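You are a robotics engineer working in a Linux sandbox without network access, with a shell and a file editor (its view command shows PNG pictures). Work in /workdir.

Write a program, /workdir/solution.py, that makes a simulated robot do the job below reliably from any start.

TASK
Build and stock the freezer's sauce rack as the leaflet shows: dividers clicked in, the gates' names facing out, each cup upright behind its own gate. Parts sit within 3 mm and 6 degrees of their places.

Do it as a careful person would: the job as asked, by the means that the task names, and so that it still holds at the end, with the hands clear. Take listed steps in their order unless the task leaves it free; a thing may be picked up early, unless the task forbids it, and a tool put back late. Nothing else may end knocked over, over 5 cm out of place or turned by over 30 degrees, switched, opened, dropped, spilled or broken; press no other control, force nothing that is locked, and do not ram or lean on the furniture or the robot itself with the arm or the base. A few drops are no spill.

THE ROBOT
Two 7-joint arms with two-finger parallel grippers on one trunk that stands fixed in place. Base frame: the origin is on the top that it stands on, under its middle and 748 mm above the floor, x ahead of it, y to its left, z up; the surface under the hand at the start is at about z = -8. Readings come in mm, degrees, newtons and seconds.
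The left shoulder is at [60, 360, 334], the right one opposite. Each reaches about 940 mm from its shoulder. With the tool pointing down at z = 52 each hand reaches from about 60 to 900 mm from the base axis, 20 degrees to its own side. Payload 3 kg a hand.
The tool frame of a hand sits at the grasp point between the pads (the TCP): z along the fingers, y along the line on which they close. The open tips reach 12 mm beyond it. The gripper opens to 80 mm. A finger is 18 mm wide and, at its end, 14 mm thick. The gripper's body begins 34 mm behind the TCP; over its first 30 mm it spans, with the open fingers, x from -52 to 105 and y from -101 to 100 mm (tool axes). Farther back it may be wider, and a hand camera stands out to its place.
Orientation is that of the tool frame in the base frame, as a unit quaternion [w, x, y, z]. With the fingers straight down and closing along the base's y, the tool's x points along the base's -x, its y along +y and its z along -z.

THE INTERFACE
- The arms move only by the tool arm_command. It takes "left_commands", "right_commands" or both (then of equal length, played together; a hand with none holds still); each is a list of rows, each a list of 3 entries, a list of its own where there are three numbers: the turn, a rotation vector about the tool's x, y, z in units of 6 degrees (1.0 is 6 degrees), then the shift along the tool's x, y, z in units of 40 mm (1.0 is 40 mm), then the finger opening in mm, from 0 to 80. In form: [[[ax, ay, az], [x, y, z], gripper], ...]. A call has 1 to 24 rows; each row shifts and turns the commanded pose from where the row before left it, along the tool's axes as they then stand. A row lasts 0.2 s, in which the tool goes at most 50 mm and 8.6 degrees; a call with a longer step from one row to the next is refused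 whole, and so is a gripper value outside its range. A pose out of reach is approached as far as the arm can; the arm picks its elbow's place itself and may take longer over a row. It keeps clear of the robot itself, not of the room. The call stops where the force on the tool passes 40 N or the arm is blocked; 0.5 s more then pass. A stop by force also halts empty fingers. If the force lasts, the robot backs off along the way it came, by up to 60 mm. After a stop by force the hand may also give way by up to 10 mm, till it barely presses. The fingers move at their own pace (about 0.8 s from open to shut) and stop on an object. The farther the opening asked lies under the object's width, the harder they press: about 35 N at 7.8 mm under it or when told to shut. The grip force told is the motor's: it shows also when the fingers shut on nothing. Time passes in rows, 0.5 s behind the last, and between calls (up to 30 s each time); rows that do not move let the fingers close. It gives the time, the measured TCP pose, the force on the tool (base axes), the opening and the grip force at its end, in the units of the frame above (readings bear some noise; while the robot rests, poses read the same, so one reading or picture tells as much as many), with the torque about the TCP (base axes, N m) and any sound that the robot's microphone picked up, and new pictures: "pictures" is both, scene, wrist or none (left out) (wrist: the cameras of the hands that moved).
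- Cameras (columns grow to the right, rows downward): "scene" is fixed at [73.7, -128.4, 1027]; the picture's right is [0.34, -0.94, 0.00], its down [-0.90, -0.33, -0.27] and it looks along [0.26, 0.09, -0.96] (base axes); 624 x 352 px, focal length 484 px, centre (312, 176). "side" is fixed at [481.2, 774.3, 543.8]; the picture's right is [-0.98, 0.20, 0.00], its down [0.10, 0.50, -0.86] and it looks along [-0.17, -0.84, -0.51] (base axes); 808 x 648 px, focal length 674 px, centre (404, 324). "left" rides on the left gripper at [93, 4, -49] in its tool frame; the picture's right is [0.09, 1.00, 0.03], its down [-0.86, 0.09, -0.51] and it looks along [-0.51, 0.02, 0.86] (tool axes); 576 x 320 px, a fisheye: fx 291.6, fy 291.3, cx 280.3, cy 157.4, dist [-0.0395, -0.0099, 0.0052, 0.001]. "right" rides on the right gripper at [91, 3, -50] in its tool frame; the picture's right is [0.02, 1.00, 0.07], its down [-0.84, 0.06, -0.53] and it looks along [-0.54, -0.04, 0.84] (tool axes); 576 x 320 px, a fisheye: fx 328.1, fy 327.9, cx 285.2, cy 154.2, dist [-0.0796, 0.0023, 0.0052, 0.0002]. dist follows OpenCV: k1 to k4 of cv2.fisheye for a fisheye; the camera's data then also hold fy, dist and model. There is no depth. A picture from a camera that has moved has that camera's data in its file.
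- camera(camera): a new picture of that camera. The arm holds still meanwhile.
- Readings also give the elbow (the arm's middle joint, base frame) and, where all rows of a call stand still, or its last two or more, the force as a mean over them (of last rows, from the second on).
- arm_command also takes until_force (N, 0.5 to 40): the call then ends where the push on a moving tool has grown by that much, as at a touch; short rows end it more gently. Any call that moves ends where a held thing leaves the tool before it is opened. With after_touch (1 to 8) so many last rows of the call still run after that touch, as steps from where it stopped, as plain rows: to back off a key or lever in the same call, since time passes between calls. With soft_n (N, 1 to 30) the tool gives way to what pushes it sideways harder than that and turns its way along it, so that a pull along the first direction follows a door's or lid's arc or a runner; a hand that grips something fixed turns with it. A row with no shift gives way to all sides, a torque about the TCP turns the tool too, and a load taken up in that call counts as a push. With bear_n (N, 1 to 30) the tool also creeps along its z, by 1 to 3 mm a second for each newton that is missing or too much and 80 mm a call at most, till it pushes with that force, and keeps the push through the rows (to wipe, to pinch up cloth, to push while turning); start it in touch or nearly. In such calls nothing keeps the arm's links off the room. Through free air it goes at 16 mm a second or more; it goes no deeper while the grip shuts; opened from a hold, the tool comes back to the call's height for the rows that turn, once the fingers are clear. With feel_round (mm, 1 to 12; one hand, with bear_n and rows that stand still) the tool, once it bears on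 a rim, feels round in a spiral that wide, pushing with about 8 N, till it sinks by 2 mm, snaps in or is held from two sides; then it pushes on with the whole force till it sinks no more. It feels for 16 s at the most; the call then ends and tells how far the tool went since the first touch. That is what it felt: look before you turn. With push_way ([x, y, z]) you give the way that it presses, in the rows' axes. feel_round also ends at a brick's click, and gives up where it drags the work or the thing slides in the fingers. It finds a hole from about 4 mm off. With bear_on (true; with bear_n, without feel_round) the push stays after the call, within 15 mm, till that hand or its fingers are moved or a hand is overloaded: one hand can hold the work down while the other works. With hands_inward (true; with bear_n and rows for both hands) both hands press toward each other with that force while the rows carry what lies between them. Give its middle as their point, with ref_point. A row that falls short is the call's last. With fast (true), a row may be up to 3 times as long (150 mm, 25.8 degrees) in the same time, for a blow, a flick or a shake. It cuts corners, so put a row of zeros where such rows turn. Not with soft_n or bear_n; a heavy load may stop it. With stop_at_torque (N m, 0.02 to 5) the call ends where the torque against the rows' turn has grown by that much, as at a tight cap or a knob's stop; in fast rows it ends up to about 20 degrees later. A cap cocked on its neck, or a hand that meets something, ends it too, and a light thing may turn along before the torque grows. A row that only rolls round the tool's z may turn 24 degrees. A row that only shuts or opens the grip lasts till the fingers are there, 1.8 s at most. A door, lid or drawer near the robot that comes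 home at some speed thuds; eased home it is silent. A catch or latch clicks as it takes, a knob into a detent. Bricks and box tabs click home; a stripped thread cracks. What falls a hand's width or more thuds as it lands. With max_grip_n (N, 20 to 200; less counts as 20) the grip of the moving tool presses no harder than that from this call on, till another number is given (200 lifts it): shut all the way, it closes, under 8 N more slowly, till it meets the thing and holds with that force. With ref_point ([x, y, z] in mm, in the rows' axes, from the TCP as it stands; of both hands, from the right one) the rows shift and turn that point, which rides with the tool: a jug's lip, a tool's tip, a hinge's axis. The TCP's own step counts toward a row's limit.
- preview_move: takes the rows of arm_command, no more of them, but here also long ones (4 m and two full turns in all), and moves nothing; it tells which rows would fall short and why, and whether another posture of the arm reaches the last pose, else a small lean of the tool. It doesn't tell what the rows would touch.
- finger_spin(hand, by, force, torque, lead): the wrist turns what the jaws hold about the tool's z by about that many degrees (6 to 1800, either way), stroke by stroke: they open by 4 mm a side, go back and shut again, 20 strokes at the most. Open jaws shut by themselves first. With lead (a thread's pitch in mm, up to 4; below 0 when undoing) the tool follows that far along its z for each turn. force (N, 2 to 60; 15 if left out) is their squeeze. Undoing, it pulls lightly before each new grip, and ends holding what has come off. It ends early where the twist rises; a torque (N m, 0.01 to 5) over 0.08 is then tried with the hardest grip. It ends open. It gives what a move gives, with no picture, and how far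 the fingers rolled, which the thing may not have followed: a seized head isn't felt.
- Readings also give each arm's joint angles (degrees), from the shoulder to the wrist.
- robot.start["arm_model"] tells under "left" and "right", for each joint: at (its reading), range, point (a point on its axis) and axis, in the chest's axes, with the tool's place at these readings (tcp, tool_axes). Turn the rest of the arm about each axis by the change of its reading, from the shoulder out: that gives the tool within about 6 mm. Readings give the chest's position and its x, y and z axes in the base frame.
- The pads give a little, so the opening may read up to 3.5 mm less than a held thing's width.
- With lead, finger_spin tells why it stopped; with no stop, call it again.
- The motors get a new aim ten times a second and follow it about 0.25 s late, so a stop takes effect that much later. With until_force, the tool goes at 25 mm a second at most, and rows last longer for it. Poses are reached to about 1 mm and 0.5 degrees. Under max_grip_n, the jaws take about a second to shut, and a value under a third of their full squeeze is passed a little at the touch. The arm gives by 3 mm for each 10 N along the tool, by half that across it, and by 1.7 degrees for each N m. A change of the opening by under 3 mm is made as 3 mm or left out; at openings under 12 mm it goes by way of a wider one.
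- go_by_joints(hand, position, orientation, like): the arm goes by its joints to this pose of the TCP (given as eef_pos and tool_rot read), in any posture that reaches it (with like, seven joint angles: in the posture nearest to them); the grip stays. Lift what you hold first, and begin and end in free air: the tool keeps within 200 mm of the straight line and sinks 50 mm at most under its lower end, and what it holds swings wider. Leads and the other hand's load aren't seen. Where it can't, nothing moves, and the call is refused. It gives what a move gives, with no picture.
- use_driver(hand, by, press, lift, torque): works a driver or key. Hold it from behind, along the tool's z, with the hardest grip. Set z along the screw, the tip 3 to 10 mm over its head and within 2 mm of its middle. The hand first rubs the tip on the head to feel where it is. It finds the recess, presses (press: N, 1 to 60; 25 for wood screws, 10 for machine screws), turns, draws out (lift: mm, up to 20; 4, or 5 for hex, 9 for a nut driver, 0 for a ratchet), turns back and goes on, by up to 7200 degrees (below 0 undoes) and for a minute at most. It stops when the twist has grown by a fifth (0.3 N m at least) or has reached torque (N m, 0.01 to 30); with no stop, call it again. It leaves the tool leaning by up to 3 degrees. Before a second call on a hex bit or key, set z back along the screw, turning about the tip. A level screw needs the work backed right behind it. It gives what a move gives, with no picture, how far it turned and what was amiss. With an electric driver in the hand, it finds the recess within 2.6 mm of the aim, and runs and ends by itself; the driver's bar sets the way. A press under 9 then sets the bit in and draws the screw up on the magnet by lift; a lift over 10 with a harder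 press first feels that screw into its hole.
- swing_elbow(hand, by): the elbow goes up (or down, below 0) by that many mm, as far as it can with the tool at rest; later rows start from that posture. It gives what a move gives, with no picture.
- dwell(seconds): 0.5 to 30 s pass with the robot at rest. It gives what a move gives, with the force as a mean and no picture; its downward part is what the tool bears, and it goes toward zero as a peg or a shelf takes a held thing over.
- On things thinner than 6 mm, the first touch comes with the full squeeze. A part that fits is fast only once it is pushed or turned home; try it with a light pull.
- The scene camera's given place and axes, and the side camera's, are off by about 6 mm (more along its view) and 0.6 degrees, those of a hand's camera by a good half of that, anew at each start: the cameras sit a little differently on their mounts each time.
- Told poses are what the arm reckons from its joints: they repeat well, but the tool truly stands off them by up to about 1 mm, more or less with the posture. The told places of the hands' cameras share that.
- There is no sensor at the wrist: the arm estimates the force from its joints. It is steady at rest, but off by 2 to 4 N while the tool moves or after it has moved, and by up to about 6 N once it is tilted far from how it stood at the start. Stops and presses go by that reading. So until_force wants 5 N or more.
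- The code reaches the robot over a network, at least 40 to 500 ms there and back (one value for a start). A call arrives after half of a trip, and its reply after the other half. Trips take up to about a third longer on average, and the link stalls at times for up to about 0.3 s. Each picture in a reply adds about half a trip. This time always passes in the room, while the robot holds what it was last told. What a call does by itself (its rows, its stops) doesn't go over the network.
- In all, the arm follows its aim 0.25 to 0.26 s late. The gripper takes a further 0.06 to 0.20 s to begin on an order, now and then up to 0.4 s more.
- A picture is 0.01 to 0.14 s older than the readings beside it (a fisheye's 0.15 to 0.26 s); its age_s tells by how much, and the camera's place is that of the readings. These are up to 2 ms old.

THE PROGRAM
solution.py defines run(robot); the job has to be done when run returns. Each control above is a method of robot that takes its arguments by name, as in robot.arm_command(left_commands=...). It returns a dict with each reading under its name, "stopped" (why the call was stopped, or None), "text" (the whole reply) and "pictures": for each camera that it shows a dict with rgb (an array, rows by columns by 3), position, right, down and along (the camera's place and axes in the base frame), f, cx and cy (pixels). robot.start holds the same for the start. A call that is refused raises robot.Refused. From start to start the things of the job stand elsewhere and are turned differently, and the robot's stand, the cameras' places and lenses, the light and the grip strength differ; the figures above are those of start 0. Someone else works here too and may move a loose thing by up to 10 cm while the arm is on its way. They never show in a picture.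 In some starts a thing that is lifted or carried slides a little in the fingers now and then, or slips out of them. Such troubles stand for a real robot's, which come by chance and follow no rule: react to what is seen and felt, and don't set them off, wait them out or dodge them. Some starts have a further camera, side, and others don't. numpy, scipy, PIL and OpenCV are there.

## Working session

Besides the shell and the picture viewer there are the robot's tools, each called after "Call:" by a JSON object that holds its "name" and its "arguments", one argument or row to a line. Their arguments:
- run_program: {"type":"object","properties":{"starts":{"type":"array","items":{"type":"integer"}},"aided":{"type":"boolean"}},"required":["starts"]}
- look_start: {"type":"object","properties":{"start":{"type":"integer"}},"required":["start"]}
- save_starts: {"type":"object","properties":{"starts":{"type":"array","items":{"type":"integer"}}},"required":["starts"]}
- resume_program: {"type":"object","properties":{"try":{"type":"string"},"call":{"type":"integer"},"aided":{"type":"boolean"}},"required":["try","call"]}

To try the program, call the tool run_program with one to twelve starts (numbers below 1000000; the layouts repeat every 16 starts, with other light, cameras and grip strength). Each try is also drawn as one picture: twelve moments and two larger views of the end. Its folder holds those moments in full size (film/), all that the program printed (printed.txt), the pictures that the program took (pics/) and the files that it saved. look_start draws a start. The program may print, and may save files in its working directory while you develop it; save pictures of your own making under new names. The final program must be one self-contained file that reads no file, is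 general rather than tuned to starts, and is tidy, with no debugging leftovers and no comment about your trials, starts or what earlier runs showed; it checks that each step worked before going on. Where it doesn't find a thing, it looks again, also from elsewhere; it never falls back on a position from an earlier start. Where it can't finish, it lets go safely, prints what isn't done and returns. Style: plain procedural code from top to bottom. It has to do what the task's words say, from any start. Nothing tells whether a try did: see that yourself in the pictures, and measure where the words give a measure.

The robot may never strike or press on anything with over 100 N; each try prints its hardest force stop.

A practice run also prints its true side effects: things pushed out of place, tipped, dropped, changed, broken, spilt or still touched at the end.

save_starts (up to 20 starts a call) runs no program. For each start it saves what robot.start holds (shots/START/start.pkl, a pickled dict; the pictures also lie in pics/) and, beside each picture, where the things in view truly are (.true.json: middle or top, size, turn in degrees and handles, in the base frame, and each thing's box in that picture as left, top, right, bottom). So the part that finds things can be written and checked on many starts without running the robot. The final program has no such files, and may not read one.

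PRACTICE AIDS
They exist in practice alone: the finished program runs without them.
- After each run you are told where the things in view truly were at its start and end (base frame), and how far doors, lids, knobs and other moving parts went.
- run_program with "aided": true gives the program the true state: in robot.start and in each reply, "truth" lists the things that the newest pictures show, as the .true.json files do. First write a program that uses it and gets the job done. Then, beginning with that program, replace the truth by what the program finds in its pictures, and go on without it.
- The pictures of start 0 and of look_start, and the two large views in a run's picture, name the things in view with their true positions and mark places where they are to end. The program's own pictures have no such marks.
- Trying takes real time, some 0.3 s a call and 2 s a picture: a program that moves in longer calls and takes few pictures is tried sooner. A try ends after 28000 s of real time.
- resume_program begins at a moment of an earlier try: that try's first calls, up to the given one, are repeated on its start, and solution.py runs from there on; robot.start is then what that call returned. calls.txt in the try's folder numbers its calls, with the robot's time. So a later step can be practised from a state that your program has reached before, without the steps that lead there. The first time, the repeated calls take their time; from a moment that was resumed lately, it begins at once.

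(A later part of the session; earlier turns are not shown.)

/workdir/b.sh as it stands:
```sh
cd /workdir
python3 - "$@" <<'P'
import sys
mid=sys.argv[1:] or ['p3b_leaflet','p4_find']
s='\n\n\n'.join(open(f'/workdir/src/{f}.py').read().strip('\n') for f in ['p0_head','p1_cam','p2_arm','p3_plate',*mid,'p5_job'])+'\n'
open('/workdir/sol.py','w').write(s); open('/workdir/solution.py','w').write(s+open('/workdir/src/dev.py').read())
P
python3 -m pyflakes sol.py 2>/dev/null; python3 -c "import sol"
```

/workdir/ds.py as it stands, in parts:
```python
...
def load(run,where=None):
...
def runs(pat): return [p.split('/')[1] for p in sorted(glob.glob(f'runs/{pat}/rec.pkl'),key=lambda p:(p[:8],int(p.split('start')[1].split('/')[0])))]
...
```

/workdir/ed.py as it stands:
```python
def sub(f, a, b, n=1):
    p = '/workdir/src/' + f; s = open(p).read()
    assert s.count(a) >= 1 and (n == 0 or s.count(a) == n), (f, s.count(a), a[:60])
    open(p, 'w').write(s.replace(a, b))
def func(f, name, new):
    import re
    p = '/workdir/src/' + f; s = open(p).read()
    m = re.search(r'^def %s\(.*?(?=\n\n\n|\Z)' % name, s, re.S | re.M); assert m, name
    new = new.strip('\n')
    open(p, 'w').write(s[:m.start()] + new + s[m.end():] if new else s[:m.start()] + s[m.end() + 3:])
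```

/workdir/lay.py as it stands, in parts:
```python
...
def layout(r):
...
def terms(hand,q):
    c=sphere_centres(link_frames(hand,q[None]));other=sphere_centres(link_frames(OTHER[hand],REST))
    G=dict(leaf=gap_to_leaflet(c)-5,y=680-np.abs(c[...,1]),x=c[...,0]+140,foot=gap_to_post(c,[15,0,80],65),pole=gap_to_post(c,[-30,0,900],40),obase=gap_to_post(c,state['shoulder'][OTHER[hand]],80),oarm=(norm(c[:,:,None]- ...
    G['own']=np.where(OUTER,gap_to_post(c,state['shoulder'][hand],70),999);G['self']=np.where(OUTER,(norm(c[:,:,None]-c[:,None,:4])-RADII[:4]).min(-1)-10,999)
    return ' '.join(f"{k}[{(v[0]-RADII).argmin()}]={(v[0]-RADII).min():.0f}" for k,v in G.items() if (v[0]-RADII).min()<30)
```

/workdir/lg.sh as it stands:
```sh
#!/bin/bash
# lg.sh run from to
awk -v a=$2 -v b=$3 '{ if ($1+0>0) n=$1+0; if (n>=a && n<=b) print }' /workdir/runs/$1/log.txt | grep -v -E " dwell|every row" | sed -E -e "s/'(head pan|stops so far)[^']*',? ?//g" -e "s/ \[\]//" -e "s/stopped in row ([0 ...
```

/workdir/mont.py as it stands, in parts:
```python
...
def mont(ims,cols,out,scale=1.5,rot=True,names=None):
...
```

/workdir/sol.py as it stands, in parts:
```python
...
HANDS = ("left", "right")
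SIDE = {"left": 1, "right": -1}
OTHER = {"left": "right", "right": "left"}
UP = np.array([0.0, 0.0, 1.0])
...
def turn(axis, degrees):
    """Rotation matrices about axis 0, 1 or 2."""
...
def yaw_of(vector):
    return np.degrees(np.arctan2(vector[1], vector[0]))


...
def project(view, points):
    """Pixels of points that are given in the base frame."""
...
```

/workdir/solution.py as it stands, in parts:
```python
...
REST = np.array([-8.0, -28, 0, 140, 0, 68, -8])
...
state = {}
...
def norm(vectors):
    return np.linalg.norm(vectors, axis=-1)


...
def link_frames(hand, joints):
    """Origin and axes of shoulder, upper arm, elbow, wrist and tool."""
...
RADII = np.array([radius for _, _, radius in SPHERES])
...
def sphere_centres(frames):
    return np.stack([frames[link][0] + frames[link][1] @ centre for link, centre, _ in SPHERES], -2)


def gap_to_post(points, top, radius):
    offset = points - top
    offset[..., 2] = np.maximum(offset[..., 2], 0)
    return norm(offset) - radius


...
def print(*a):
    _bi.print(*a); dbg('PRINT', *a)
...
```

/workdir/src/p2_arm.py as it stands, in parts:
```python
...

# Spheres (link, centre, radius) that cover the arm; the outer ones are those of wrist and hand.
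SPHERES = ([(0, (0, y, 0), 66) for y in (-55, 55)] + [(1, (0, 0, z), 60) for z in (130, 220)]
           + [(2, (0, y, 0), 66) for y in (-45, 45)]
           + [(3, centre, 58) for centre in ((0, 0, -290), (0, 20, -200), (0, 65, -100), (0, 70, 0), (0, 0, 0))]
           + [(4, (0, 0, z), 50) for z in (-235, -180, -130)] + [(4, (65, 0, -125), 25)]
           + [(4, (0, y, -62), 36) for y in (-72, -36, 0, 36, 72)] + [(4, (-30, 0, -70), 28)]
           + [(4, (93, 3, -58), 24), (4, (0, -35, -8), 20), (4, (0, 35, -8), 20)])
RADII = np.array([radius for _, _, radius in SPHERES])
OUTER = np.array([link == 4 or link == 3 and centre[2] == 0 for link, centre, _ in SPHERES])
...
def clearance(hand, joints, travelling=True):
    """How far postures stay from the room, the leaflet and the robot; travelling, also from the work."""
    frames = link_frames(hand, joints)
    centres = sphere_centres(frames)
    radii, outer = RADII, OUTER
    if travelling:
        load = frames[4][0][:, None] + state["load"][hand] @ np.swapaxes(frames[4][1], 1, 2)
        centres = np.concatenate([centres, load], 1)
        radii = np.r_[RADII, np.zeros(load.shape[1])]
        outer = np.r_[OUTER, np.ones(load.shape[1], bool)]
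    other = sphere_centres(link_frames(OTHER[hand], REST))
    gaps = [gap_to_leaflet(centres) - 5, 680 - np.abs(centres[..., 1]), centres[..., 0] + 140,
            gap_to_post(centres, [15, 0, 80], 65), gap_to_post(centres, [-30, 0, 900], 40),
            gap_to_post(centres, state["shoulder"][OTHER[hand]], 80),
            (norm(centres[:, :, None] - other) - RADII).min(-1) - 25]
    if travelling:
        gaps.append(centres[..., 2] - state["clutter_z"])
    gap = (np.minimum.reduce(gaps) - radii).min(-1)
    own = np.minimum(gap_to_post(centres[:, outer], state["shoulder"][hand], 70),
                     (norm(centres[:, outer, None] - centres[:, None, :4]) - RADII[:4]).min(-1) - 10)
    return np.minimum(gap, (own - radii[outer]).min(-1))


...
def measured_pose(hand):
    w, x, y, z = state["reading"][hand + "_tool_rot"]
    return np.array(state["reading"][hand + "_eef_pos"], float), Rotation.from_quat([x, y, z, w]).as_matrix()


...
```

```bash
cd /workdir && W=100 ./lg.sh 013_start13 172 190; cat > t10.py <<'E'
from lay import *
import re,sys
rows=[]
for r in runs(sys.argv[1]):
    d=pickle.load(open(f'runs/{r}/rec.pkl','rb'));state.clear();state.update(d['state']);L=open(f'runs/{r}/log.txt').read().split('\n');h='left'
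    for l in L:
        w=l.split()
        if len(w)>4 and w[2]=='go_':
            h={'l':'left','r':'right'}[w[3]];q=np.array(eval(re.search(r' q (\[[^]]*\])',l)[1]),float);rows.append((1,r,w[0],h,q))
        elif 'REFUSED' in l:
            q=np.array(re.search(r'\[([^]]*)\]',l)[1].split(),float);rows.append((0,r,w[0],h,q))
pickle.dump(rows,open('v/ref.pkl','wb'))
F=[]
for ok,r,n,h,q in rows:
    fr=link_frames('left',q);o=link_frames('right',REST)
    c=sphere_centres(fr);oc=sphere_centres(o)
    D=norm(c[:,None]-oc)-RADII-RADII[:,None];B=gap_to_post(c,state['shoulder']['right'],80)-RADII
    F.append((ok,D.min(),*np.unravel_index(D.argmin(),D.shape),B.min(),B.argmin(),*fr[4][0],*q))
F=np.array(F);np.set_printoptions(precision=0)
for lo in range(20,200,10):
    m=(F[:,1]>=lo)&(F[:,1]<lo+10);print(lo,int((F[m,0]==1).sum()),int((F[m,0]==0).sum()),end=' | ')
print()
A=F[F[:,0]==1];print(A[np.argsort(A[:,1])[:6]]);print(A[np.argsort(A[:,4])[:4]])
R=F[F[:,0]==0];print(R[np.argsort(-R[:,1])[:200:12]])
E
python3 t10.py '013*'; grep -n -A8 "def park" src_v1/*.py runs/010_start12/solution.py | tail -12; grep -E "\[18[4-6]\.[0-9], -3(2[89]|30)" runs/010_start12/log.txt | head -3 | cut -c1-170
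```

```text
172 297.7 arm r pick_up [308.3,311.0,38.1] F [0.6,-0.7,0.0] o 12.0 0.1 
173 298.9 arm r pick_up [308.3,310.8,37.9] F [0.7,-0.7,0.0] o 3.9 29.7 
174 300.5 arm r pick_up [308.1,311.0,53.4] F [-0.3,-0.7,-1.8] o 3.1 29.2 
175 302.3 arm r rise [308.7,310.6,114.9] F [0.3,-0.3,-1.0] o 2.9 30.3 
176 305.0 go_ r approach [308.0,34.9,114.4] F [-0.5,-0.3,-2.6] o 2.9 29.8 
178 306.7 arm r lower_till_touch [307.9,34.7,66.5] F [0.4,1.3,-0.1] o 2.9 29.9 
179 308.9 arm r lower_till_touch [308.1,34.4,52.9] F [-0.1,-0.2,-2.0] o 2.9 29.9 ['heard: snap',"TOU
180 309.9 arm r rise [307.3,34.0,62.3] F [-0.3,-2.0,-15.1] o 2.9 30.6 
181 310.9 arm r lower_till_touch [308.6,32.6,65.1] F [-1.4,3.4,-13.0] o 2.9 29.9 
182 313.2 arm r lower_till_touch [309.0,32.4,53.2] F [-1.1,0.2,-2.5] o 2.9 29.7 ["TOUCH
183 314.2 arm r rise [308.6,30.2,53.9] F [-0.5,1.6,-12.4] o 2.9 30.4 
184 315.2 arm r lower_till_touch [308.3,32.6,54.0] F [1.2,-3.2,-13.3] o 2.9 29.9 
185 316.8 arm r lower_till_touch [308.5,33.3,53.2] F [-1.3,-5.2,-2.9] o 2.9 30.0 ["TOUCH
186 317.8 arm r rise [308.3,33.0,54.0] F [1.6,-1.5,-13.4] o 2.9 30.2 
187 318.9 arm r lower_till_touch [306.3,34.1,54.0] F [2.8,-2.2,-13.4] o 2.9 30.4 
188 320.5 arm r lower_till_touch [305.7,34.3,53.3] F [0.2,-4.4,-2.4] o 2.9 30.2 ["TOUCH
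189 321.4 arm r rise [305.9,34.1,54.1] F [2.7,-0.7,-13.1] o 2.9 30.4 
190 322.4 arm r lower_till_touch [310.0,35.8,54.5] F [-0.8,0.2,-12.5] o 2.9 30.0 
20 4 38 | 30 12 251 | 40 70 343 | 50 32 346 | 60 29 220 | 70 52 135 | 80 26 29 | 90 27 0 | 100 28 0 | 110 21 0 | 120 19 0 | 130 17 0 | 140 14 0 | 150 11 1 | 160 21 0 | 170 14 0 | 180 20 0 | 190 21 0 | 
[[   1.   25.   11.   19.  150.   15.  389. -290.  163.   52.   41.   14.   86.  -12.   50.    7.]
 [   1.   26.   11.   19.  196.   20.  367. -248.  126.   44.   49.   26.   78.  -18.   72.  -71.]
 [   1.   26.   11.   21.  102.   20.  287. -341.  128.   52.   57.   30.   66.  -20.   70.  -79.]
 [   1.   27.   11.   19.  147.   15.  386. -292.  160.   51.   41.   15.   87.  -10.   48.    0.]
 [   1.   31.   11.   21.   75.   21.  299. -376.  125.   67.   56.    8.   63.   -7.   61.   33.]
 [   1.   32.   11.   21.  115.   15.  347. -278.  166.   61.   42.    8.   80.  -11.   67.  -28.]]
[[   1.   51.   11.   21.    3.   21.  234. -413.  114.   65.   59.   14.   63.   11.   54.   60.]
 [   1.   56.   11.   21.   16.   21.  212. -409.  115.   65.   59.   15.   63.   14.   57.   89.]
 [   1.   48.   11.   21.   18.   21.  241. -421.  122.   66.   58.   13.   64.    8.   50.   31.]
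 [   1.   67.   11.    1.   23.   15.  248. -276.  113.   61.   37.   14.  100.  -12.   45.   -4.]]
[[   0.  510.    0.    1.  550.    0.  519.  493.  191.   62.    0.  -78.  143.   -2.   34.  -78.]
 [   0.   83.   12.    1.   54.   20.  212. -286.  107.   56.   36.   20.  108.    8.   30.  -69.]
 [   0.   81.   12.    1.   56.   20.  214. -288.  115.   56.   35.   20.  109.    8.   28.  -65.]
 [   0.   80.   12.    1.   72.   20.  259. -297.  127.   56.   40.   20.   94.  -16.   49.  -67.]
 [   0.   78.   12.    1.   52.   20.  217. -288.  125.   56.   36.   20.  103.    3.   40.  -81.]
 [   0.   76.   10.    1.   34.   15.  262. -302.  112.   62.   41.   13.   93.  -12.   47.  -22.]
 [   0.   76.   12.    1.   40.   15.  218. -289.  117.   58.   34.   18.  111.    6.   23.  -49.]
 [   0.   75.   10.    1.   57.   20.  243. -341.  106.   55.   49.   24.   84.  -12.   49.  -82.]
 [   0.   75.   10.    1.   43.   19.  199. -273.  107.   59.   38.   17.  100.    9.   49. -113.]
 [   0.   74.   12.    1.   45.   20.  212. -299.  120.   53.   38.   24.  103.   -0.   36.  -72.]
 [   0.   73.   11.    1.   46.   20.  200. -255.   92.   46.   44.   33.   98.  -14.   56.  -73.]
 [   0.   72.   10.    1.   30.   19.  205. -274.  109.   60.   40.   16.   95.    6.   56. -125.]
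 [   0.   71.   12.    1.   53.   20.  224. -288.  131.   59.   36.   17.  100.   -1.   45.  -90.]
 [   0.   71.   12.    1.   52.   20.  222. -285.  125.   59.   36.   17.  101.   -1.   44.  -87.]
 [   0.   70.   10.    1.   60.   20.  250. -316.  125.   56.   43.   22.   90.  -18.   50.  -64.]
 [   0.   69.   10.    1.   62.   20.  263. -344.  126.   52.   50.   30.   81.  -31.   55.  -88.]
 [   0.   69.   12.    1.   51.   20.  227. -295.  131.   55.   38.   22.   98.   -8.   46.  -80.]]
src_v1/p2_arm.py-255-    """The tool pose from which the hand's camera sees a target along a heading, slant degrees off the vertical."""
src_v1/p2_arm.py-256-    place, along = state["camera_on_tool"][hand]
--
runs/010_start12/solution.py:397:def park(robot, hand):
runs/010_start12/solution.py-398-    if np.abs(joint_angles(hand) - REST).max() > 5 and not travel(robot, hand, REST):
runs/010_start12/solution.py-399-        raise Unfinished(f"the {hand} arm can't get out of the way")
runs/010_start12/solution.py-400-
runs/010_start12/solution.py-401-
runs/010_start12/solution.py-402-def view_pose(hand, target, distance, yaw, slant):
runs/010_start12/solution.py-403-    """The tool pose from which the hand's camera sees a target along a heading, slant degrees off the vertical."""
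runs/010_start12/solution.py-404-    place, along = state["camera_on_tool"][hand]
runs/010_start12/solution.py-405-    axes = tool_down(yaw, slant - np.degrees(np.arctan2(-along[0], along[2])))
```

```bash
cd /workdir && python3 t10.py '01[03]*' >/dev/null; cat > t11.py <<'E'
from lay import *
rows=pickle.load(open('v/ref.pkl','rb'));layout('010_start1');SH={}
def chain(h,q):
    f=link_frames(h,q);s=f[0][0];t,a=f[4]
    P=[s-334*UP,s,f[2][0],f[3][0],t-207*a[:,2],t-100*a[:,2],t]
    return [np.linspace(a,b,25) for a,b in zip(P,P[1:])]
N=['base','upper','fore','wr','flange','hand']
X=[];Y=[];I=[]
for ok,r,n,h,q in rows:
    if r not in SH: SH[r]=pickle.load(open(f'runs/{r}/rec.pkl','rb'))['state']['shoulder']
    state['shoulder']=SH[r]
    if abs(q[4])>112 or r<'013': continue
    A=chain('left',q);B=chain('right',REST)
    if A[-1][-1][1]>-100: continue
    X.append([[norm(a[:,None]-b).min() for b in B] for a in A]);Y.append(ok);I.append((r,n,q,A[-1][-1]))
X=np.array(X);Y=np.array(Y);np.set_printoptions(precision=0)
print(N);M=X[Y==1].min(0);print(M);print(((X[Y==0]<M).mean(0)*100));print((X[Y==0]<M).any((1,2)).mean(),Y.sum(),len(Y))
print({r:SH[r]['left'] for r in list(SH)[:4]})
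pickle.dump((X,Y,I),open('v/ref2.pkl','wb'))
for i,j in((3,0),(2,0),(4,0)):
  for lo in range(120,300,10):
    m=(X[:,i,j]>=lo)&(X[:,i,j]<lo+10);print(lo,int((Y[m]==1).sum()),int((Y[m]==0).sum()),end=' | ')
  print()
E
python3 t11.py
```

```text
['base', 'upper', 'fore', 'wr', 'flange', 'hand']
[[720. 720. 780. 861. 882. 872.]
 [423. 422. 477. 534. 557. 552.]
 [199. 204. 241. 272. 250. 209.]
 [178. 178. 168. 226. 188. 137.]
 [177. 178. 168. 226. 188. 137.]
 [160. 202. 237. 294. 246. 174.]]
[[ 0.  0.  0.  0.  0.  0.]
 [ 0.  0.  1.  0.  0.  0.]
 [26. 33.  1.  1.  0.  0.]
 [29. 30.  0.  1.  0.  0.]
 [42. 30.  0.  1.  0.  0.]
 [29. 20.  0.  1.  0.  0.]]
0.5304029304029304 362 1727
{'010_start1': array([ 60., 360., 334.]), '010_start2': array([ 60., 360., 334.]), '010_start3': array([ 60., 360., 334.]), '010_start4': array([ 60., 360., 334.])}
120 0 0 | 130 0 0 | 140 0 14 | 150 0 119 | 160 0 135 | 170 1 173 | 180 1 280 | 190 8 242 | 200 25 234 | 210 63 113 | 220 35 46 | 230 31 5 | 240 21 0 | 250 22 0 | 260 21 0 | 270 21 0 | 280 8 3 | 290 4 0 | 
120 0 0 | 130 0 0 | 140 0 0 | 150 0 2 | 160 0 1 | 170 0 10 | 180 0 94 | 190 1 285 | 200 9 150 | 210 21 118 | 220 18 228 | 230 14 273 | 240 32 163 | 250 45 37 | 260 24 0 | 270 21 0 | 280 31 0 | 290 18 0 | 
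120 0 0 | 130 0 4 | 140 0 28 | 150 0 170 | 160 0 131 | 170 2 301 | 180 6 294 | 190 26 203 | 200 36 137 | 210 29 72 | 220 31 21 | 230 48 3 | 240 32 0 | 250 11 0 | 260 15 0 | 270 14 0 | 280 9 0 | 290 19 1 | 
```

```bash
cd /workdir && for r in 009_start5 009_start12 010_start12 010_start9 010_start7 010_start8 010_start3; do echo $r $(tail -1 runs/$r/printed.txt); python3 - $r <<'E'
import re,sys,numpy as np
for l in open(f'runs/{sys.argv[1]}/log.txt'):
    w=l.split()
    if len(w)>8 and w[2]=='arm':
        p=np.array(eval(re.search(r'\[[^]]*\]',l)[0]));r=np.hypot(p[0]-60,p[1]+360)
        if r<215 and p[2]<48 and ' o 5' in l: print('  ',w[0],w[3],p,round(r),l[l.index(' q '):].strip()[:100])
E
done; python3 - <<'E'
import pickle,numpy as np
np.set_printoptions(precision=0,suppress=True,linewidth=200)
X,Y,I=pickle.load(open('/workdir/v/ref2.pkl','rb'))
for k in np.argsort(X[:,3,0]+1000*(Y==0))[:14]: print('ok',I[k],X[k,2:,0],X[k,2:,1])
for k in np.argsort(-X[:,3,0]+1000*(Y==1))[:60:4]: print('no',I[k],X[k,2:,0],X[k,2:,1])
E
```

```text
009_start5 Not done: not in
009_start12 Not done: not in
010_start12 cup out of reach
010_start9 cup out of reach
010_start7 Not done: a gate is out of reach 196
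010_start8 Not done: a gate is out of reach 204
010_start3 Not done: lost at lift 228
ok ('013_start15', '366', array([ 44.,  38.,  36., 104., -28.,  48., -83.]), array([ 209., -267.,  129.])) [239. 178. 177. 176.] [239. 178. 178. 206.]
ok ('013_start15', '393', array([ 45.,  36.,  34., 105., -26.,  49., -94.]), array([ 216., -257.,  133.])) [244. 185. 185. 186.] [244. 185. 185. 212.]
ok ('013_start15', '416', array([  43.,   42.,   37.,   98.,  -31.,   52., -112.]), array([ 234., -281.,  128.])) [242. 190. 190. 191.] [242. 190. 190. 218.]
ok ('013_start7', '474', array([ 26.,  29.,  59., 108., -32.,  89.,   7.]), array([ 208., -133.,  234.])) [273. 195. 195. 225.] [256. 188. 188. 226.]
ok ('013_start4', '602', array([ 58.,  34.,  18., 105., -16.,  44., -63.]), array([ 233., -260.,  119.])) [245. 195. 195. 198.] [245. 195. 195. 229.]
ok ('013_start4', '542', array([ 58.,  34.,  18., 105., -15.,  43., -63.]), array([ 232., -264.,  120.])) [245. 196. 196. 197.] [245. 196. 196. 227.]
ok ('013_start7', '552', array([ 72.,  64.,   4.,  55.,   0.,  45., -13.]), array([ 281., -448.,  111.])) [199. 199. 219. 227.] [204. 204. 220. 260.]
ok ('013_start7', '483', array([ 42.,  45.,  38.,  99., -20.,  56., -58.]), array([ 199., -253.,   95.])) [244. 199. 185. 175.] [245. 202. 202. 233.]
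ok ('013_start15', '365', array([ 44.,  32.,  33., 112., -24.,  44., -75.]), array([ 214., -232.,  128.])) [265. 200. 200. 200.] [265. 200. 200. 226.]
ok ('013_start15', '665', array([  45.,   39.,   34.,  104.,  -11.,   47., -101.]), array([ 189., -265.,  117.])) [244. 200. 179. 160.] [244. 200. 199. 215.]
ok ('013_start15', '369', array([ 43.,  51.,  41.,  84., -39.,  57., -77.]), array([ 264., -333.,  139.])) [237. 200. 200. 203.] [237. 200. 200. 225.]
ok ('013_start7', '553', array([ 72.,  68.,   4.,  49.,   4.,  47., -23.]), array([ 280., -457.,  102.])) [201. 201. 228. 232.] [208. 209. 231. 269.]
ok ('013_start7', '497', array([ 71.,  68.,   6.,  49.,   1.,  47., -22.]), array([ 281., -457.,  103.])) [202. 202. 228. 233.] [209. 210. 230. 269.]
ok ('013_start7', '482', array([ 40.,  47.,  40.,  98., -24.,  59., -53.]), array([ 208., -245.,   88.])) [249. 203. 193. 187.] [251. 209. 209. 245.]
no ('013_start11', '501', array([ 57.,  14.,  18., 150.,   0.,  -1., -15.]), array([ 174., -116.,  108.])) [399. 328. 298. 270.] [403. 330. 323. 325.]
no ('013_start14', '519', array([ 55.,  37.,  20., 103.,   2.,  41., -82.]), array([ 225., -278.,  112.])) [255. 232. 207. 184.] [256. 232. 230. 242.]
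no ('013_start14', '469', array([ 54.,  37.,  22., 104.,   7.,  37., -83.]), array([ 213., -290.,  118.])) [250. 231. 198. 168.] [251. 232. 226. 232.]
no ('013_start7', '482', array([ 54.,  37.,  22., 105.,   8.,  40., -93.]), array([ 202., -275.,  107.])) [251. 230. 197. 166.] [253. 232. 228. 237.]
no ('013_start14', '518', array([ 55.,  39.,  21., 101.,   7.,  43., -95.]), array([ 208., -285.,  106.])) [246. 229. 197. 167.] [248. 231. 228. 237.]
no ('013_start14', '493', array([ 57.,  38.,  19., 101.,  10.,  42., -95.]), array([ 208., -291.,  114.])) [243. 228. 195. 164.] [244. 229. 224. 232.]
no ('013_start1', '474', array([ 61.,  45.,  15.,  91.,   7.,  35., -59.]), array([ 244., -350.,  107.])) [230. 226. 205. 184.] [234. 228. 230. 243.]
no ('013_start14', '469', array([ 56.,  35.,  19., 105.,  -1.,  38., -69.]), array([ 229., -279.,  121.])) [255. 225. 206. 188.] [255. 226. 223. 236.]
no ('013_start7', '536', array([ 59.,  47.,  18.,  88.,   4.,  38., -65.]), array([ 240., -356.,  107.])) [228. 224. 202. 180.] [232. 226. 228. 241.]
no ('013_start14', '495', array([ 56.,  37.,  20., 101.,   3.,  43., -89.]), array([ 217., -288.,  123.])) [244. 223. 197. 173.] [245. 223. 218. 227.]
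no ('013_start14', '518', array([ 56.,  36.,  20., 103.,   3.,  40., -81.]), array([ 217., -288.,  125.])) [246. 222. 196. 172.] [246. 222. 217. 226.]
no ('013_start14', '469', array([ 57.,  35.,  18., 104.,  -3.,  40., -67.]), array([ 232., -278.,  123.])) [253. 221. 205. 191.] [253. 221. 220. 234.]
no ('013_start14', '492', array([ 58.,  35.,  17., 102.,  -2.,  44., -83.]), array([ 233., -278.,  129.])) [249. 221. 206. 191.] [249. 221. 219. 232.]
no ('013_start14', '518', array([ 55.,  37.,  22., 105.,   8.,  36., -81.]), array([ 199., -289.,  113.])) [243. 220. 187. 156.] [244. 222. 217. 226.]
no ('013_start10', '491', array([ 67.,  57.,   9.,  65.,   4.,  41., -28.]), array([ 287., -434.,  138.])) [220. 220. 237. 237.] [221. 221. 241. 258.]
```

```bash
cd /workdir && cat > t12.py <<'E'
from lay import *
import itertools
layout('010_start1');X,Y,I=pickle.load(open('v/ref2.pkl','rb'))
Q=np.array([i[2] for i in I]);_,u=np.unique(np.c_[Q//2,Y],axis=0,return_index=True);u=u[X[u,3,0]<260];Q=Q[u];Y=Y[u];print(len(Y),Y.sum())
F=link_frames('left',Q);O=link_frames('right',REST)
A=[(3,c) for c in itertools.product((-60,0,60),(-120,-60,0,60,120),(-200,-100,0,60))]+[(4,c) for c in itertools.product((-50,0,100),(-100,0,100),(0,-50,-100,-207,-260))]
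B=[(0,c) for c in itertools.product((-60,0,60),(-120,-60,0,60,120),(-300,-200,-100,0,60))]+[(4,c) for c in itertools.product((-50,0,100),(-100,0,100),(0,-50))]
PA=np.array([F[l][0]+F[l][1]@c for l,c in A]);PB=np.array([O[l][0]+O[l][1]@c for l,c in B])
D=norm(PA[:,None]-PB[None,:,None]);left=Y==0
for it in range(4):
    th=np.percentile(D[...,Y==1],1.5,axis=-1);cov=(D[...,left]<th[...,None]).sum(-1)
    for k in np.argsort(-cov.ravel())[:4]:
        a,b=np.unravel_index(k,cov.shape);print(it,A[a],B[b],round(th[a,b]),cov[a,b],left.sum())
    a,b=np.unravel_index(cov.argmax(),cov.shape);left&=~(D[a,b]<th[a,b])
E
python3 t12.py;  W=150 ./lg.sh 013_start15 364 370 q | grep -v REF
```

```text
851 188
0 (3, (0, -60, 60)) (0, (-60, 0, 0)) 211 486 663
0 (3, (0, -60, 0)) (0, (-60, 60, 0)) 187 457 663
0 (3, (0, -120, 60)) (0, (-60, 0, 0)) 155 442 663
0 (3, (-60, -120, 0)) (0, (0, 60, 60)) 79 439 663
1 (3, (0, -60, 0)) (0, (60, 120, 0)) 63 63 177
1 (3, (-60, -120, 0)) (0, (0, 60, 60)) 79 45 177
1 (4, (-50, -100, -100)) (0, (60, 0, -100)) 58 43 177
1 (3, (60, -120, 0)) (0, (-60, 120, -100)) 118 43 177
2 (3, (0, 0, 0)) (0, (0, 120, -100)) 181 30 114
2 (4, (-50, -100, -50)) (0, (60, 0, -100)) 86 28 114
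2 (4, (-50, 0, -260)) (0, (60, -120, 60)) 180 28 114
2 (4, (-50, 0, -260)) (0, (60, -120, 0)) 185 27 114
3 (4, (-50, 0, -260)) (0, (60, -120, 60)) 180 28 84
3 (4, (-50, -100, -50)) (0, (60, 0, -100)) 86 28 84
3 (3, (0, -60, 0)) (0, (60, 0, 0)) 98 27 84
3 (4, (-50, 0, -260)) (0, (60, -120, 0)) 185 27 84
364 camera left fill_seat
365 595.7 go_ l approach [213.2,-228.7,124.9] F [0.2,1.1,0.4] o 59.8 0.1 q [44,32,33,112,-24,44,-75] 
366 597.5 go_ l approach [206.3,-266.1,126.4] F [0.6,0.3,0.0] o 59.8 0.0 q [44,38,36,104,-28,48,-83] 
367 600.3 go_ l approach [336.2,-283.4,152.7] F [0.1,-1.1,0.7] o 59.8 0.1 q [39,41,34,94,-32,49,-83] 
368 602.5 go_ l approach [273.7,-323.6,136.9] F [0.6,1.2,0.4] o 59.8 0.1 q [42,50,40,86,-38,56,-87] 
369 605.4 go_ l approach [259.5,-332.1,134.2] F [1.2,-0.2,0.4] o 59.8 0.1 q [43,51,41,84,-39,57,-77] 
370 612.7 go_ l approach [314.1,-176.9,124.1] F [0.9,0.0,-0.4] o 59.8 0.1 q [50,26,15,118,-10,38,-53] 
```

```bash
cd /workdir && python3 - <<'E'
from lay import *
layout('010_start1');ims=[]
def draw(p,S):
    v=dict(p,position=np.array(p['position'],float),axes=np.array([p['right'],p['down'],p['along']],float));im=p['rgb'].copy()
    for h in HANDS:
        C=sphere_centres(link_frames(h,np.array(S[h+'_joint angles'])))
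        for k,(c,r) in enumerate(zip(C,RADII)):
            d=(c-v['position'])@v['axes'][2]
            if d>100: cv2.circle(im,project(v,c).astype(int).tolist(),int(r*v['f']/d),(255,0,0) if k in(8,9) else (0,200,0),1)
    return im
for s,c in ((4,'scene'),(12,'scene')):
    S=pickle.load(open(f'shots/{s}/start.pkl','rb'));ims.append(cv2.resize(draw(S['pictures'][c],S),None,fx=1.3,fy=1.3))
for run,n in (('010_start1',242),('010_start4',163)):
    r=[r for r in pickle.load(open(f'runs/{run}/rec.pkl','rb'))['rec'] if r['n']==n][0];ims.append(draw(r['pic'],r['reading']))
mont(ims,2,'v/a.png',1,rot=False)
E
```

```text
(no output)
```

View /workdir/v/a.png

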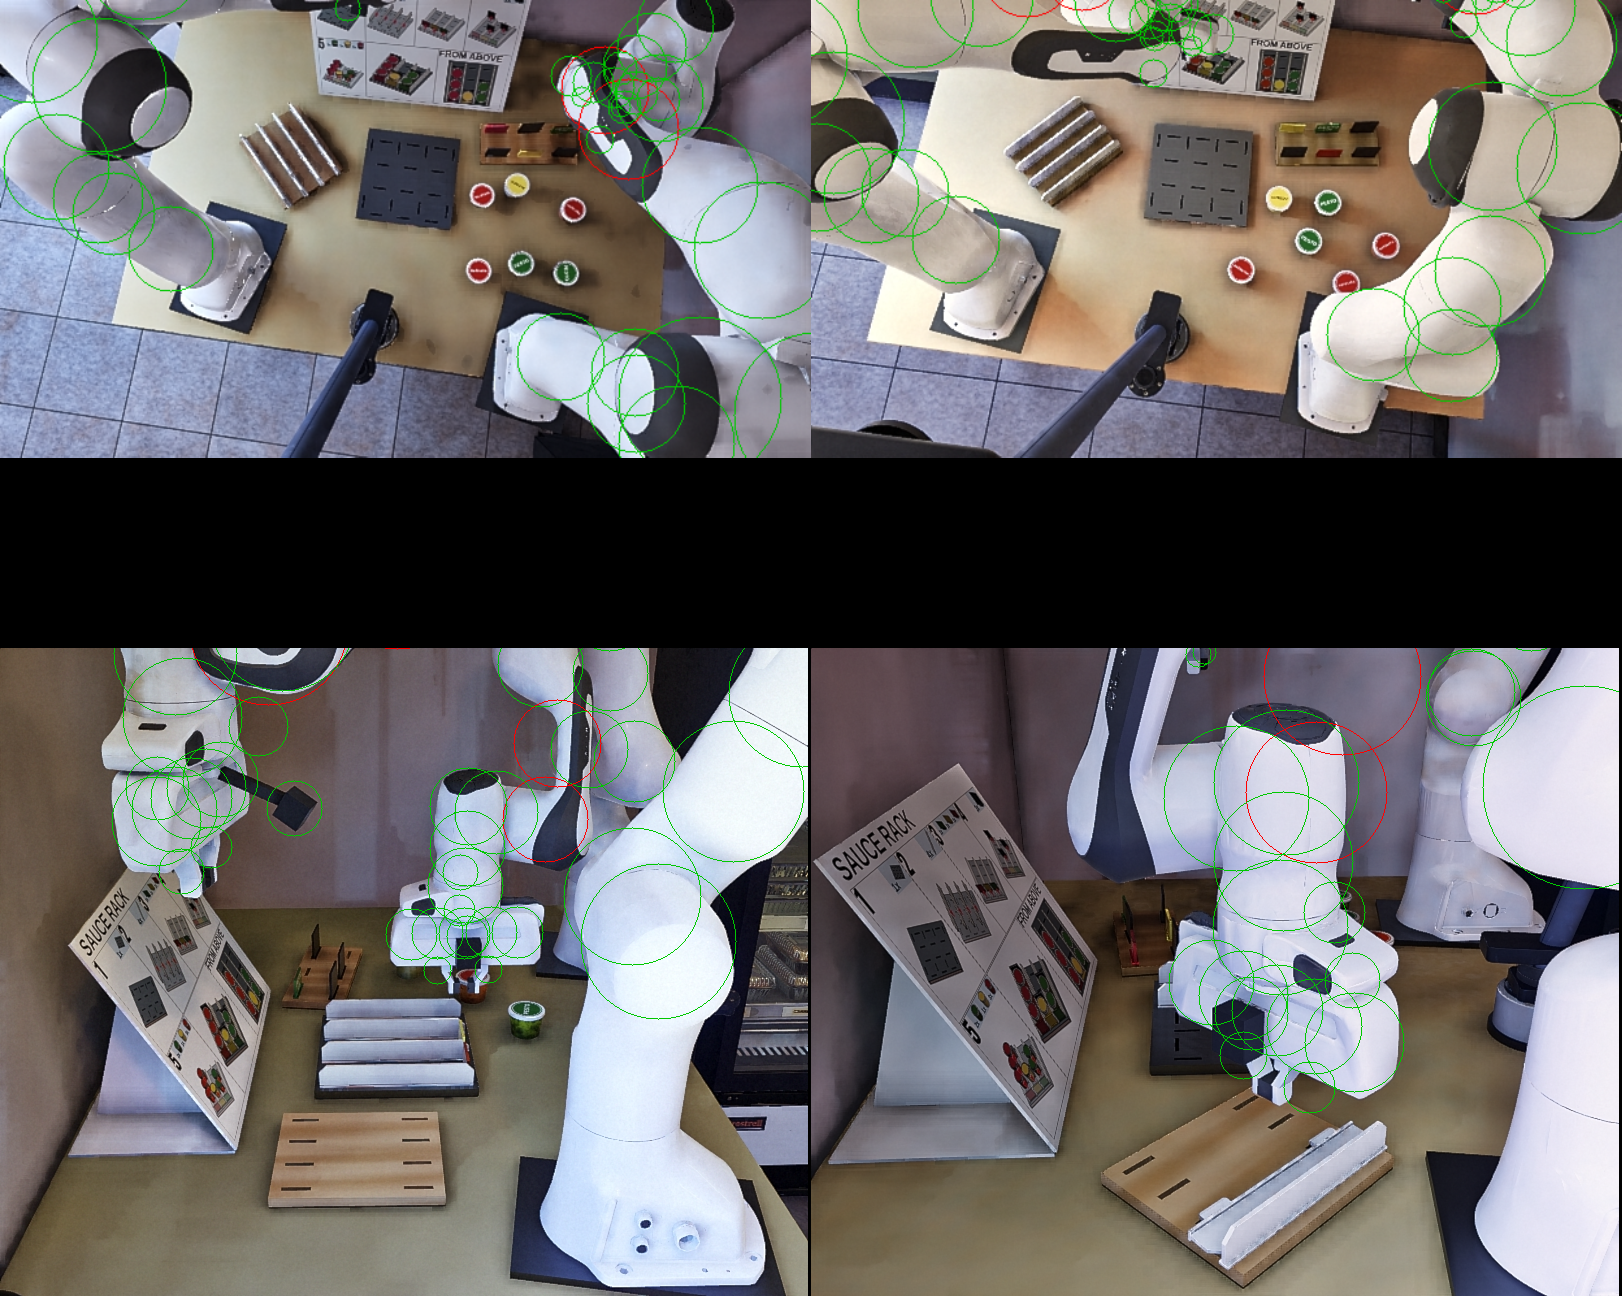

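```bash
cd /workdir && python3 - <<'E'
from ed import *
f='p2_arm.py'
sub(f,"# Spheres (link, centre, radius) that cover the arm; the outer ones are those of wrist and hand.","# Spheres (link, centre, radius) that cover the right arm; the outer ones are those of wrist and hand.")
sub(f,"[(4, (65, 0, -125), 25)]","[(4, (42, y, -130), 32) for y in (-42, 42)]")
sub(f,"(4, (93, 3, -58), 24)","(4, (93, 0, -58), 24)")
func(f,'sphere_centres','''
def sphere_centres(hand, joints):
    frames = link_frames(hand, joints)
    mirror = np.array([1, -SIDE[hand], 1])
    return np.stack([frames[link][0] + frames[link][1] @ (mirror * centre) for link, centre, _ in SPHERES], -2)
''')
sub(f,'''    frames = link_frames(hand, joints)
    centres = sphere_centres(frames)
    radii, outer = RADII, OUTER
    if travelling:
        load = frames[4][0][:, None] + state["load"][hand] @ np.swapaxes(frames[4][1], 1, 2)
''','''    centres, radii, outer = sphere_centres(hand, joints), RADII, OUTER
    if travelling:
        position, axes = link_frames(hand, joints)[4]
        load = position[:, None] + state["load"][hand] @ np.swapaxes(axes, 1, 2)
''')
sub(f,"sphere_centres(link_frames(OTHER[hand], REST))","sphere_centres(OTHER[hand], REST)")
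E
./b.sh; sed -i 's/sphere_centres(link_frames(hand,q\[None\]))/sphere_centres(hand,q[None])/; s/sphere_centres(link_frames(OTHER\[hand\],REST))/sphere_centres(OTHER[hand],REST)/' lay.py
cat > t12.py <<'E'
from lay import *
layout('010_start1');X,Y,I=pickle.load(open('v/ref2.pkl','rb'))
Q=np.array([i[2] for i in I]);_,u=np.unique(np.c_[Q//2,Y],axis=0,return_index=True);Q=Q[u];Y=Y[u]
c=sphere_centres('left',Q);oc=sphere_centres('right',REST);D=norm(c[:,:,None]-oc)-RADII-RADII[:,None];B=gap_to_post(c,state['shoulder']['right'],80)-RADII
d=D[:,:,:2].min((1,2));b=B.min(1)
for lo in range(-40,90,10):
    print(lo,end=': ')
    for l2 in range(-20,90,10):
        m=(d>=lo)&(d<lo+10)&(b>=l2)&(b<l2+10);print(f"{(Y[m]==1).sum():3d}/{(Y[m]==0).sum():<3d}" if m.any() else '   .   ',end='')
    print()
np.set_printoptions(precision=0)
for k in np.nonzero((Y==0)&(d>35))[0][::3]: print(Q[k],round(d[k]),np.unravel_index(D[k].argmin(),D[k].shape)[0],np.unravel_index(D[k].argmin(),D[k].shape)[1],round(D[k].min()),round(b[k]),B[k].argmin())
E
python3 t12.py
```

```text
-40:   0/3    0/3     .      .      .      .      .      .      .      .      .   
-30:   0/5    0/9    0/29   0/2     .      .      .      .      .      .      .   
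-20:   0/13   0/10   0/23   0/13   0/4     .      .      .      .      .      .   
-10:   0/3    4/36   0/18   0/19   0/47   0/12    .      .      .      .      .   
0:    .     3/15  11/18   4/8    1/55   1/52   0/17    .      .      .      .   
10:    .      .     7/0   13/5    4/19   2/51   3/65   4/37    .      .      .   
20:    .      .      .     2/0   10/3    9/5   10/11  14/29   7/6     .      .   
30:    .      .      .      .      .     4/0    7/0    8/0   10/0    4/0     .   
40:    .      .      .      .      .      .     2/0    2/0    4/0    8/0    1/0  
50:    .      .      .      .      .      .      .     2/0    5/0    9/0   10/0  
60:    .      .      .      .      .      .     1/0     .     3/0    5/0    6/0  
70:    .      .      .      .      .      .      .     1/0    1/0     .     1/0  
80:    .      .      .      .      .      .      .      .      .      .      .   
[ 57.  14.  18. 150.   0.  -1. -15.] 157 12 1 157 149 20
```

```bash
cd /workdir && sed -i 's/- RADII).min(-1) - 25\]/- RADII).min(-1) - 31]/' src/p2_arm.py && ./b.sh && cat > cups.py <<'E'
# per cup pick/place: believed vs true
import pickle,sys,numpy as np,re
from ds import *
for r in runs(sys.argv[1]):
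    d=pickle.load(open(f'runs/{r}/rec.pkl','rb'));out=[]
    for k,x in enumerate(d['rec']):
        if x['where'].startswith('home_in') and d['rec'][k-1]['where'].startswith('home_in') and x['n']-d['rec'][k-1]['n']==3:
            h=x['camera'];tcp=np.array(x['reading'][h+'_eef_pos']);st=pickle.loads(d['snaps'][x['n']]);state['reading']=x['reading']
            p=min([p for p in st['parts'] if p['kind']=='cup'],key=lambda p:norm((p['position']-tcp)[:2]));t=min(x['truth'],key=lambda t:norm((t['centre']-tcp)[:2]))
            ax=measured_pose(h)[1];yaw=yaw_of(-ax[:,0]);lean=-np.degrees(np.arcsin(ax[2,0]))
            out.append(f"\n  {x['n']}{h[0].upper()} lean{lean:.0f} {'FETCH' if 'fetch' in x['where'] else ''} at{t['centre'][:2]} err{((p['position']-t['centre'])@turn(2,yaw))[:2]}")
        if x['where'].startswith('fill_seat<'):
            st=pickle.loads(d['snaps'][x['n']]);h=x['camera'];tcp=np.array(x['reading'][h+'_eef_pos'])
            p=min(st['parts'],key=lambda p:norm((p['position']-tcp)[:2]))
            if p['kind']=='cup':
                t=min(x['truth'],key=lambda t:norm((t['centre']-tcp)[:2]));out.append(f" -> {x['n']} off{((t['centre']-p['position'])@turn(2,st['yaw']))+[0,0,20*st['scale']]} tilt{t['tilt']}")
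    print(r,*out)
E
python3 cups.py '013*'
```

```text
013_start1 
  365L lean0  at[372.0, -234.0] err[3.  2.2]  -> 377 off[-3.5  0.6 -0.4] tilt0 
  386L lean-0  at[167.0, -58.0] err[0.7 1.2]  -> 398 off[ 0.3 -0.  -0.4] tilt0 
  409L lean-0  at[257.0, -161.0] err[0.4 0.4]  -> 421 off[-0.3  0.7 -0.4] tilt0 
  433L lean0  at[264.0, -252.0] err[ 0. -1.]  -> 445 off[ 0.8 -0.1 -0.4] tilt0 
  458L lean-0  at[336.0, -342.0] err[0.4 0.4]  -> 470 off[ 1.2  0.3 -0.4] tilt0 
  484L lean18 FETCH at[244.0, -355.0] err[-0.2  0.7] 
  503L lean-0  at[371.0, -232.0] err[0.7 1.6]  -> 515 off[ 0.7  0.4 -0.4] tilt0
013_start4 
  465R lean-0  at[392.0, -217.0] err[4.1 1.7] 
  488R lean-0  at[392.0, -216.0] err[4.9 0.7]  -> 503 off[ 6.7 -3.3  2. ] tilt5 
  522R lean-0  at[346.0, -148.0] err[1.5 1.3]  -> 534 off[ 0.5 -1.9 -0. ] tilt0 
  551L lean0  at[179.0, -185.0] err[0.6 1.5]  -> 563 off[ 1.   0.7 -0. ] tilt0 
  582R lean-10  at[373.0, -352.0] err[ 0.9 -0. ]  -> 594 off[ 0.9 -0.7 -0. ] tilt0 
  611L lean18 FETCH at[223.0, -271.0] err[-1.  0.] 
  632R lean-0  at[393.0, -217.0] err[ 0.4 -0.2]
013_start5
013_start7 
  354R lean-10  at[284.0, -458.0] err[ 1.5 -0.6]  -> 369 off[-1.4  0.5 -0.1] tilt0 
  411L lean0  at[361.0, -280.0] err[3.1 1.1]  -> 423 off[ 1.1  3.5 -0.1] tilt0 
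  435L lean-0  at[288.0, -259.0] err[1.  2.2]  -> 447 off[-0.   0.6 -0.1] tilt0 
  463R lean-45 FETCH at[198.0, -275.0] err[-0.2  0.4] 
  492L lean18 FETCH at[198.0, -275.0] err[ 0.8 -0.4] 
  516R lean-10  at[286.0, -459.0] err[ 0.  -1.3]  -> 530 off[-0.4  1.9  2.9] tilt80 
  545L lean18 FETCH at[236.0, -359.0] err[ 0.3 -0.3] 
  572R lean-10  at[285.0, -460.0] err[0.9 0.5]  -> 587 off[ 1.5  0.1 -0.1] tilt0 
  597R lean-45 FETCH at[150.0, -478.0] err[-1.1  0.7] 
  616R lean-45 FETCH at[150.0, -478.0] err[ 1.1 -0.4] 
  638R lean-45 FETCH at[150.0, -478.0] err[ 0.2 -1.2] 
  660R lean-45 FETCH at[150.0, -478.0] err[1.4 0.8] 
  682R lean-45 FETCH at[150.0, -478.0] err[ 0.2 -1.4] 
  704R lean-45 FETCH at[150.0, -478.0] err[-0.6 -1.3] 
  723R lean-45 FETCH at[150.0, -478.0] err[-0.8 -1.2]
013_start10 
  369L lean0  at[370.0, -282.0] err[ 1.1 -0.5]  -> 381 off[ 0.8  0.7 -0.4] tilt0 
  392R lean-10  at[321.0, -429.0] err[ 1.3 -0.3]  -> 407 off[-0.1 -0.5 -0.4] tilt0 
  418L lean-0  at[191.0, -155.0] err[ 0.6 -0.6]  -> 430 off[ 1.2  1.1 -0.4] tilt0 
  439L lean0  at[362.0, -198.0] err[ 0.8 -0.9]  -> 451 off[ 1.3  0.8 -0.4] tilt0 
  460L lean0  at[269.0, -293.0] err[0.7 0.5]  -> 472 off[ 0.4 -0.4 -0.4] tilt0 
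  487L lean-25 FETCH at[211.0, -412.0] err[1.1 0.4] 
  512L lean18 FETCH at[321.0, -436.0] err[-0.3 -0.8] 
  548L lean18 FETCH at[320.0, -436.0] err[-0.6 -0.5] 
  584L lean18 FETCH at[321.0, -436.0] err[-5.4  1.6] 
  608L lean18 FETCH at[321.0, -436.0] err[-0.9 -1.3] 
  644L lean18 FETCH at[320.0, -436.0] err[-2.7  5.7] 
  668L lean18 FETCH at[320.0, -436.0] err[-5.7 -1.6] 
  693L lean18 FETCH at[320.0, -436.0] err[ 3.7 -0.3] 
  728L lean18 FETCH at[321.0, -435.0] err[4.1 0. ] 
  762L lean18 FETCH at[322.0, -435.0] err[-0.3 -0.8] 
  797L lean18 FETCH at[321.0, -436.0] err[-0.7  1.4]
013_start11 
  350L lean-0  at[172.0, -118.0] err[ 2.9 -0.9]  -> 365 off[5.9 1.5 1.7] tilt5 
  375R lean-10  at[318.0, -332.0] err[ 1.8 -0.5]  -> 387 off[-0.3 -1.  -0.3] tilt0 
  396R lean-10  at[356.0, -424.0] err[0.7 0. ]  -> 408 off[-0.7 -0.1 -0.3] tilt0 
  417R lean-10  at[301.0, -203.0] err[ 1.2 -0. ]  -> 429 off[-0.4 -0.6 -0.3] tilt0 
  451L lean18 FETCH at[251.0, -281.0] err[-0.3  0.8] 
  470L lean0  at[172.0, -118.0] err[0.7 0.1]  -> 482 off[-0.9 -0.6 -0.3] tilt0 
  497L lean18 FETCH at[260.0, -407.0] err[-0.4  0.9] 
  517L lean-0  at[172.0, -116.0] err[0.7 1. ]  -> 529 off[-0.3  0.2 -0.3] tilt0
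013_start13
013_start14 
  379L lean-0  at[298.0, -236.0] err[ 1.2 -0.6]  -> 391 off[-0.3 -0.1  0.3] tilt0 
  401R lean-0  at[376.0, -229.0] err[-0.5  1.9]  -> 413 off[1.  0.1 0.3] tilt0 
  424L lean0  at[366.0, -310.0] err[1.  0.1]  -> 436 off[-1.5  1.   0.3] tilt0 
  451R lean-10  at[348.0, -402.0] err[0.7 0. ]  -> 463 off[ 1.4 -0.8  0.3] tilt0 
  481R lean-45 FETCH at[206.0, -290.0] err[-1.2 -0.7] 
  506R lean-45 FETCH at[206.0, -290.0] err[0.7 0.4] 
  530R lean-45 FETCH at[206.0, -290.0] err[ 0.8 -0.5] 
  551L lean18 FETCH at[206.0, -290.0] err[-0.7  0.3] 
  570L lean-0  at[296.0, -238.0] err[ 0.4 -0.8]  -> 582 off[0.1 1.  0.3] tilt0 
  594L lean18 FETCH at[232.0, -384.0] err[-0.4 -1.2] 
  613L lean-0  at[298.0, -237.0] err[ 0.8 -0.3]  -> 625 off[ 1.2 -0.7  0.3] tilt0
013_start15 
  352L lean-0  at[245.0, -173.0] err[1.2 0.4]  -> 364 off[ 0.8  1.5 -0.2] tilt0 
  378L lean0  at[315.0, -176.0] err[ 1.4 -0.6]  -> 390 off[-0.4  0.6 -0.2] tilt0 
  402L lean-0  at[345.0, -249.0] err[1.2 0.1]  -> 414 off[ 1.4  1.1 -0.2] tilt0 
  427R lean0  at[390.0, -362.0] err[0.6 0.6] 
  457R lean-0  at[403.0, -362.0] err[1.  0.3]  -> 469 off[-1.8  1.1 -0.2] tilt0 
  483L lean18 FETCH at[241.0, -270.0] err[-0.6  0.4] 
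  505L lean18 FETCH at[244.0, -173.0] err[-0.4  1.6] 
  525L lean18 FETCH at[241.0, -270.0] err[4.7 1.2] 
  547L lean18 FETCH at[249.0, -171.0] err[0.6 1.2] 
  568L lean18 FETCH at[241.0, -271.0] err[-0.6 -5.3] 
  590L lean18 FETCH at[245.0, -173.0] err[-0.2  1.1] 
  610L lean18 FETCH at[240.0, -271.0] err[3.8 0. ] 
  632L lean18 FETCH at[248.0, -172.0] err[-1.4 -0. ] 
  652L lean18 FETCH at[240.0, -271.0] err[ 3.9 -0.1] 
  674L lean18 FETCH at[249.0, -171.0] err[0.5 1.4] 
  694L lean18 FETCH at[241.0, -270.0] err[4.3 0.4]
```

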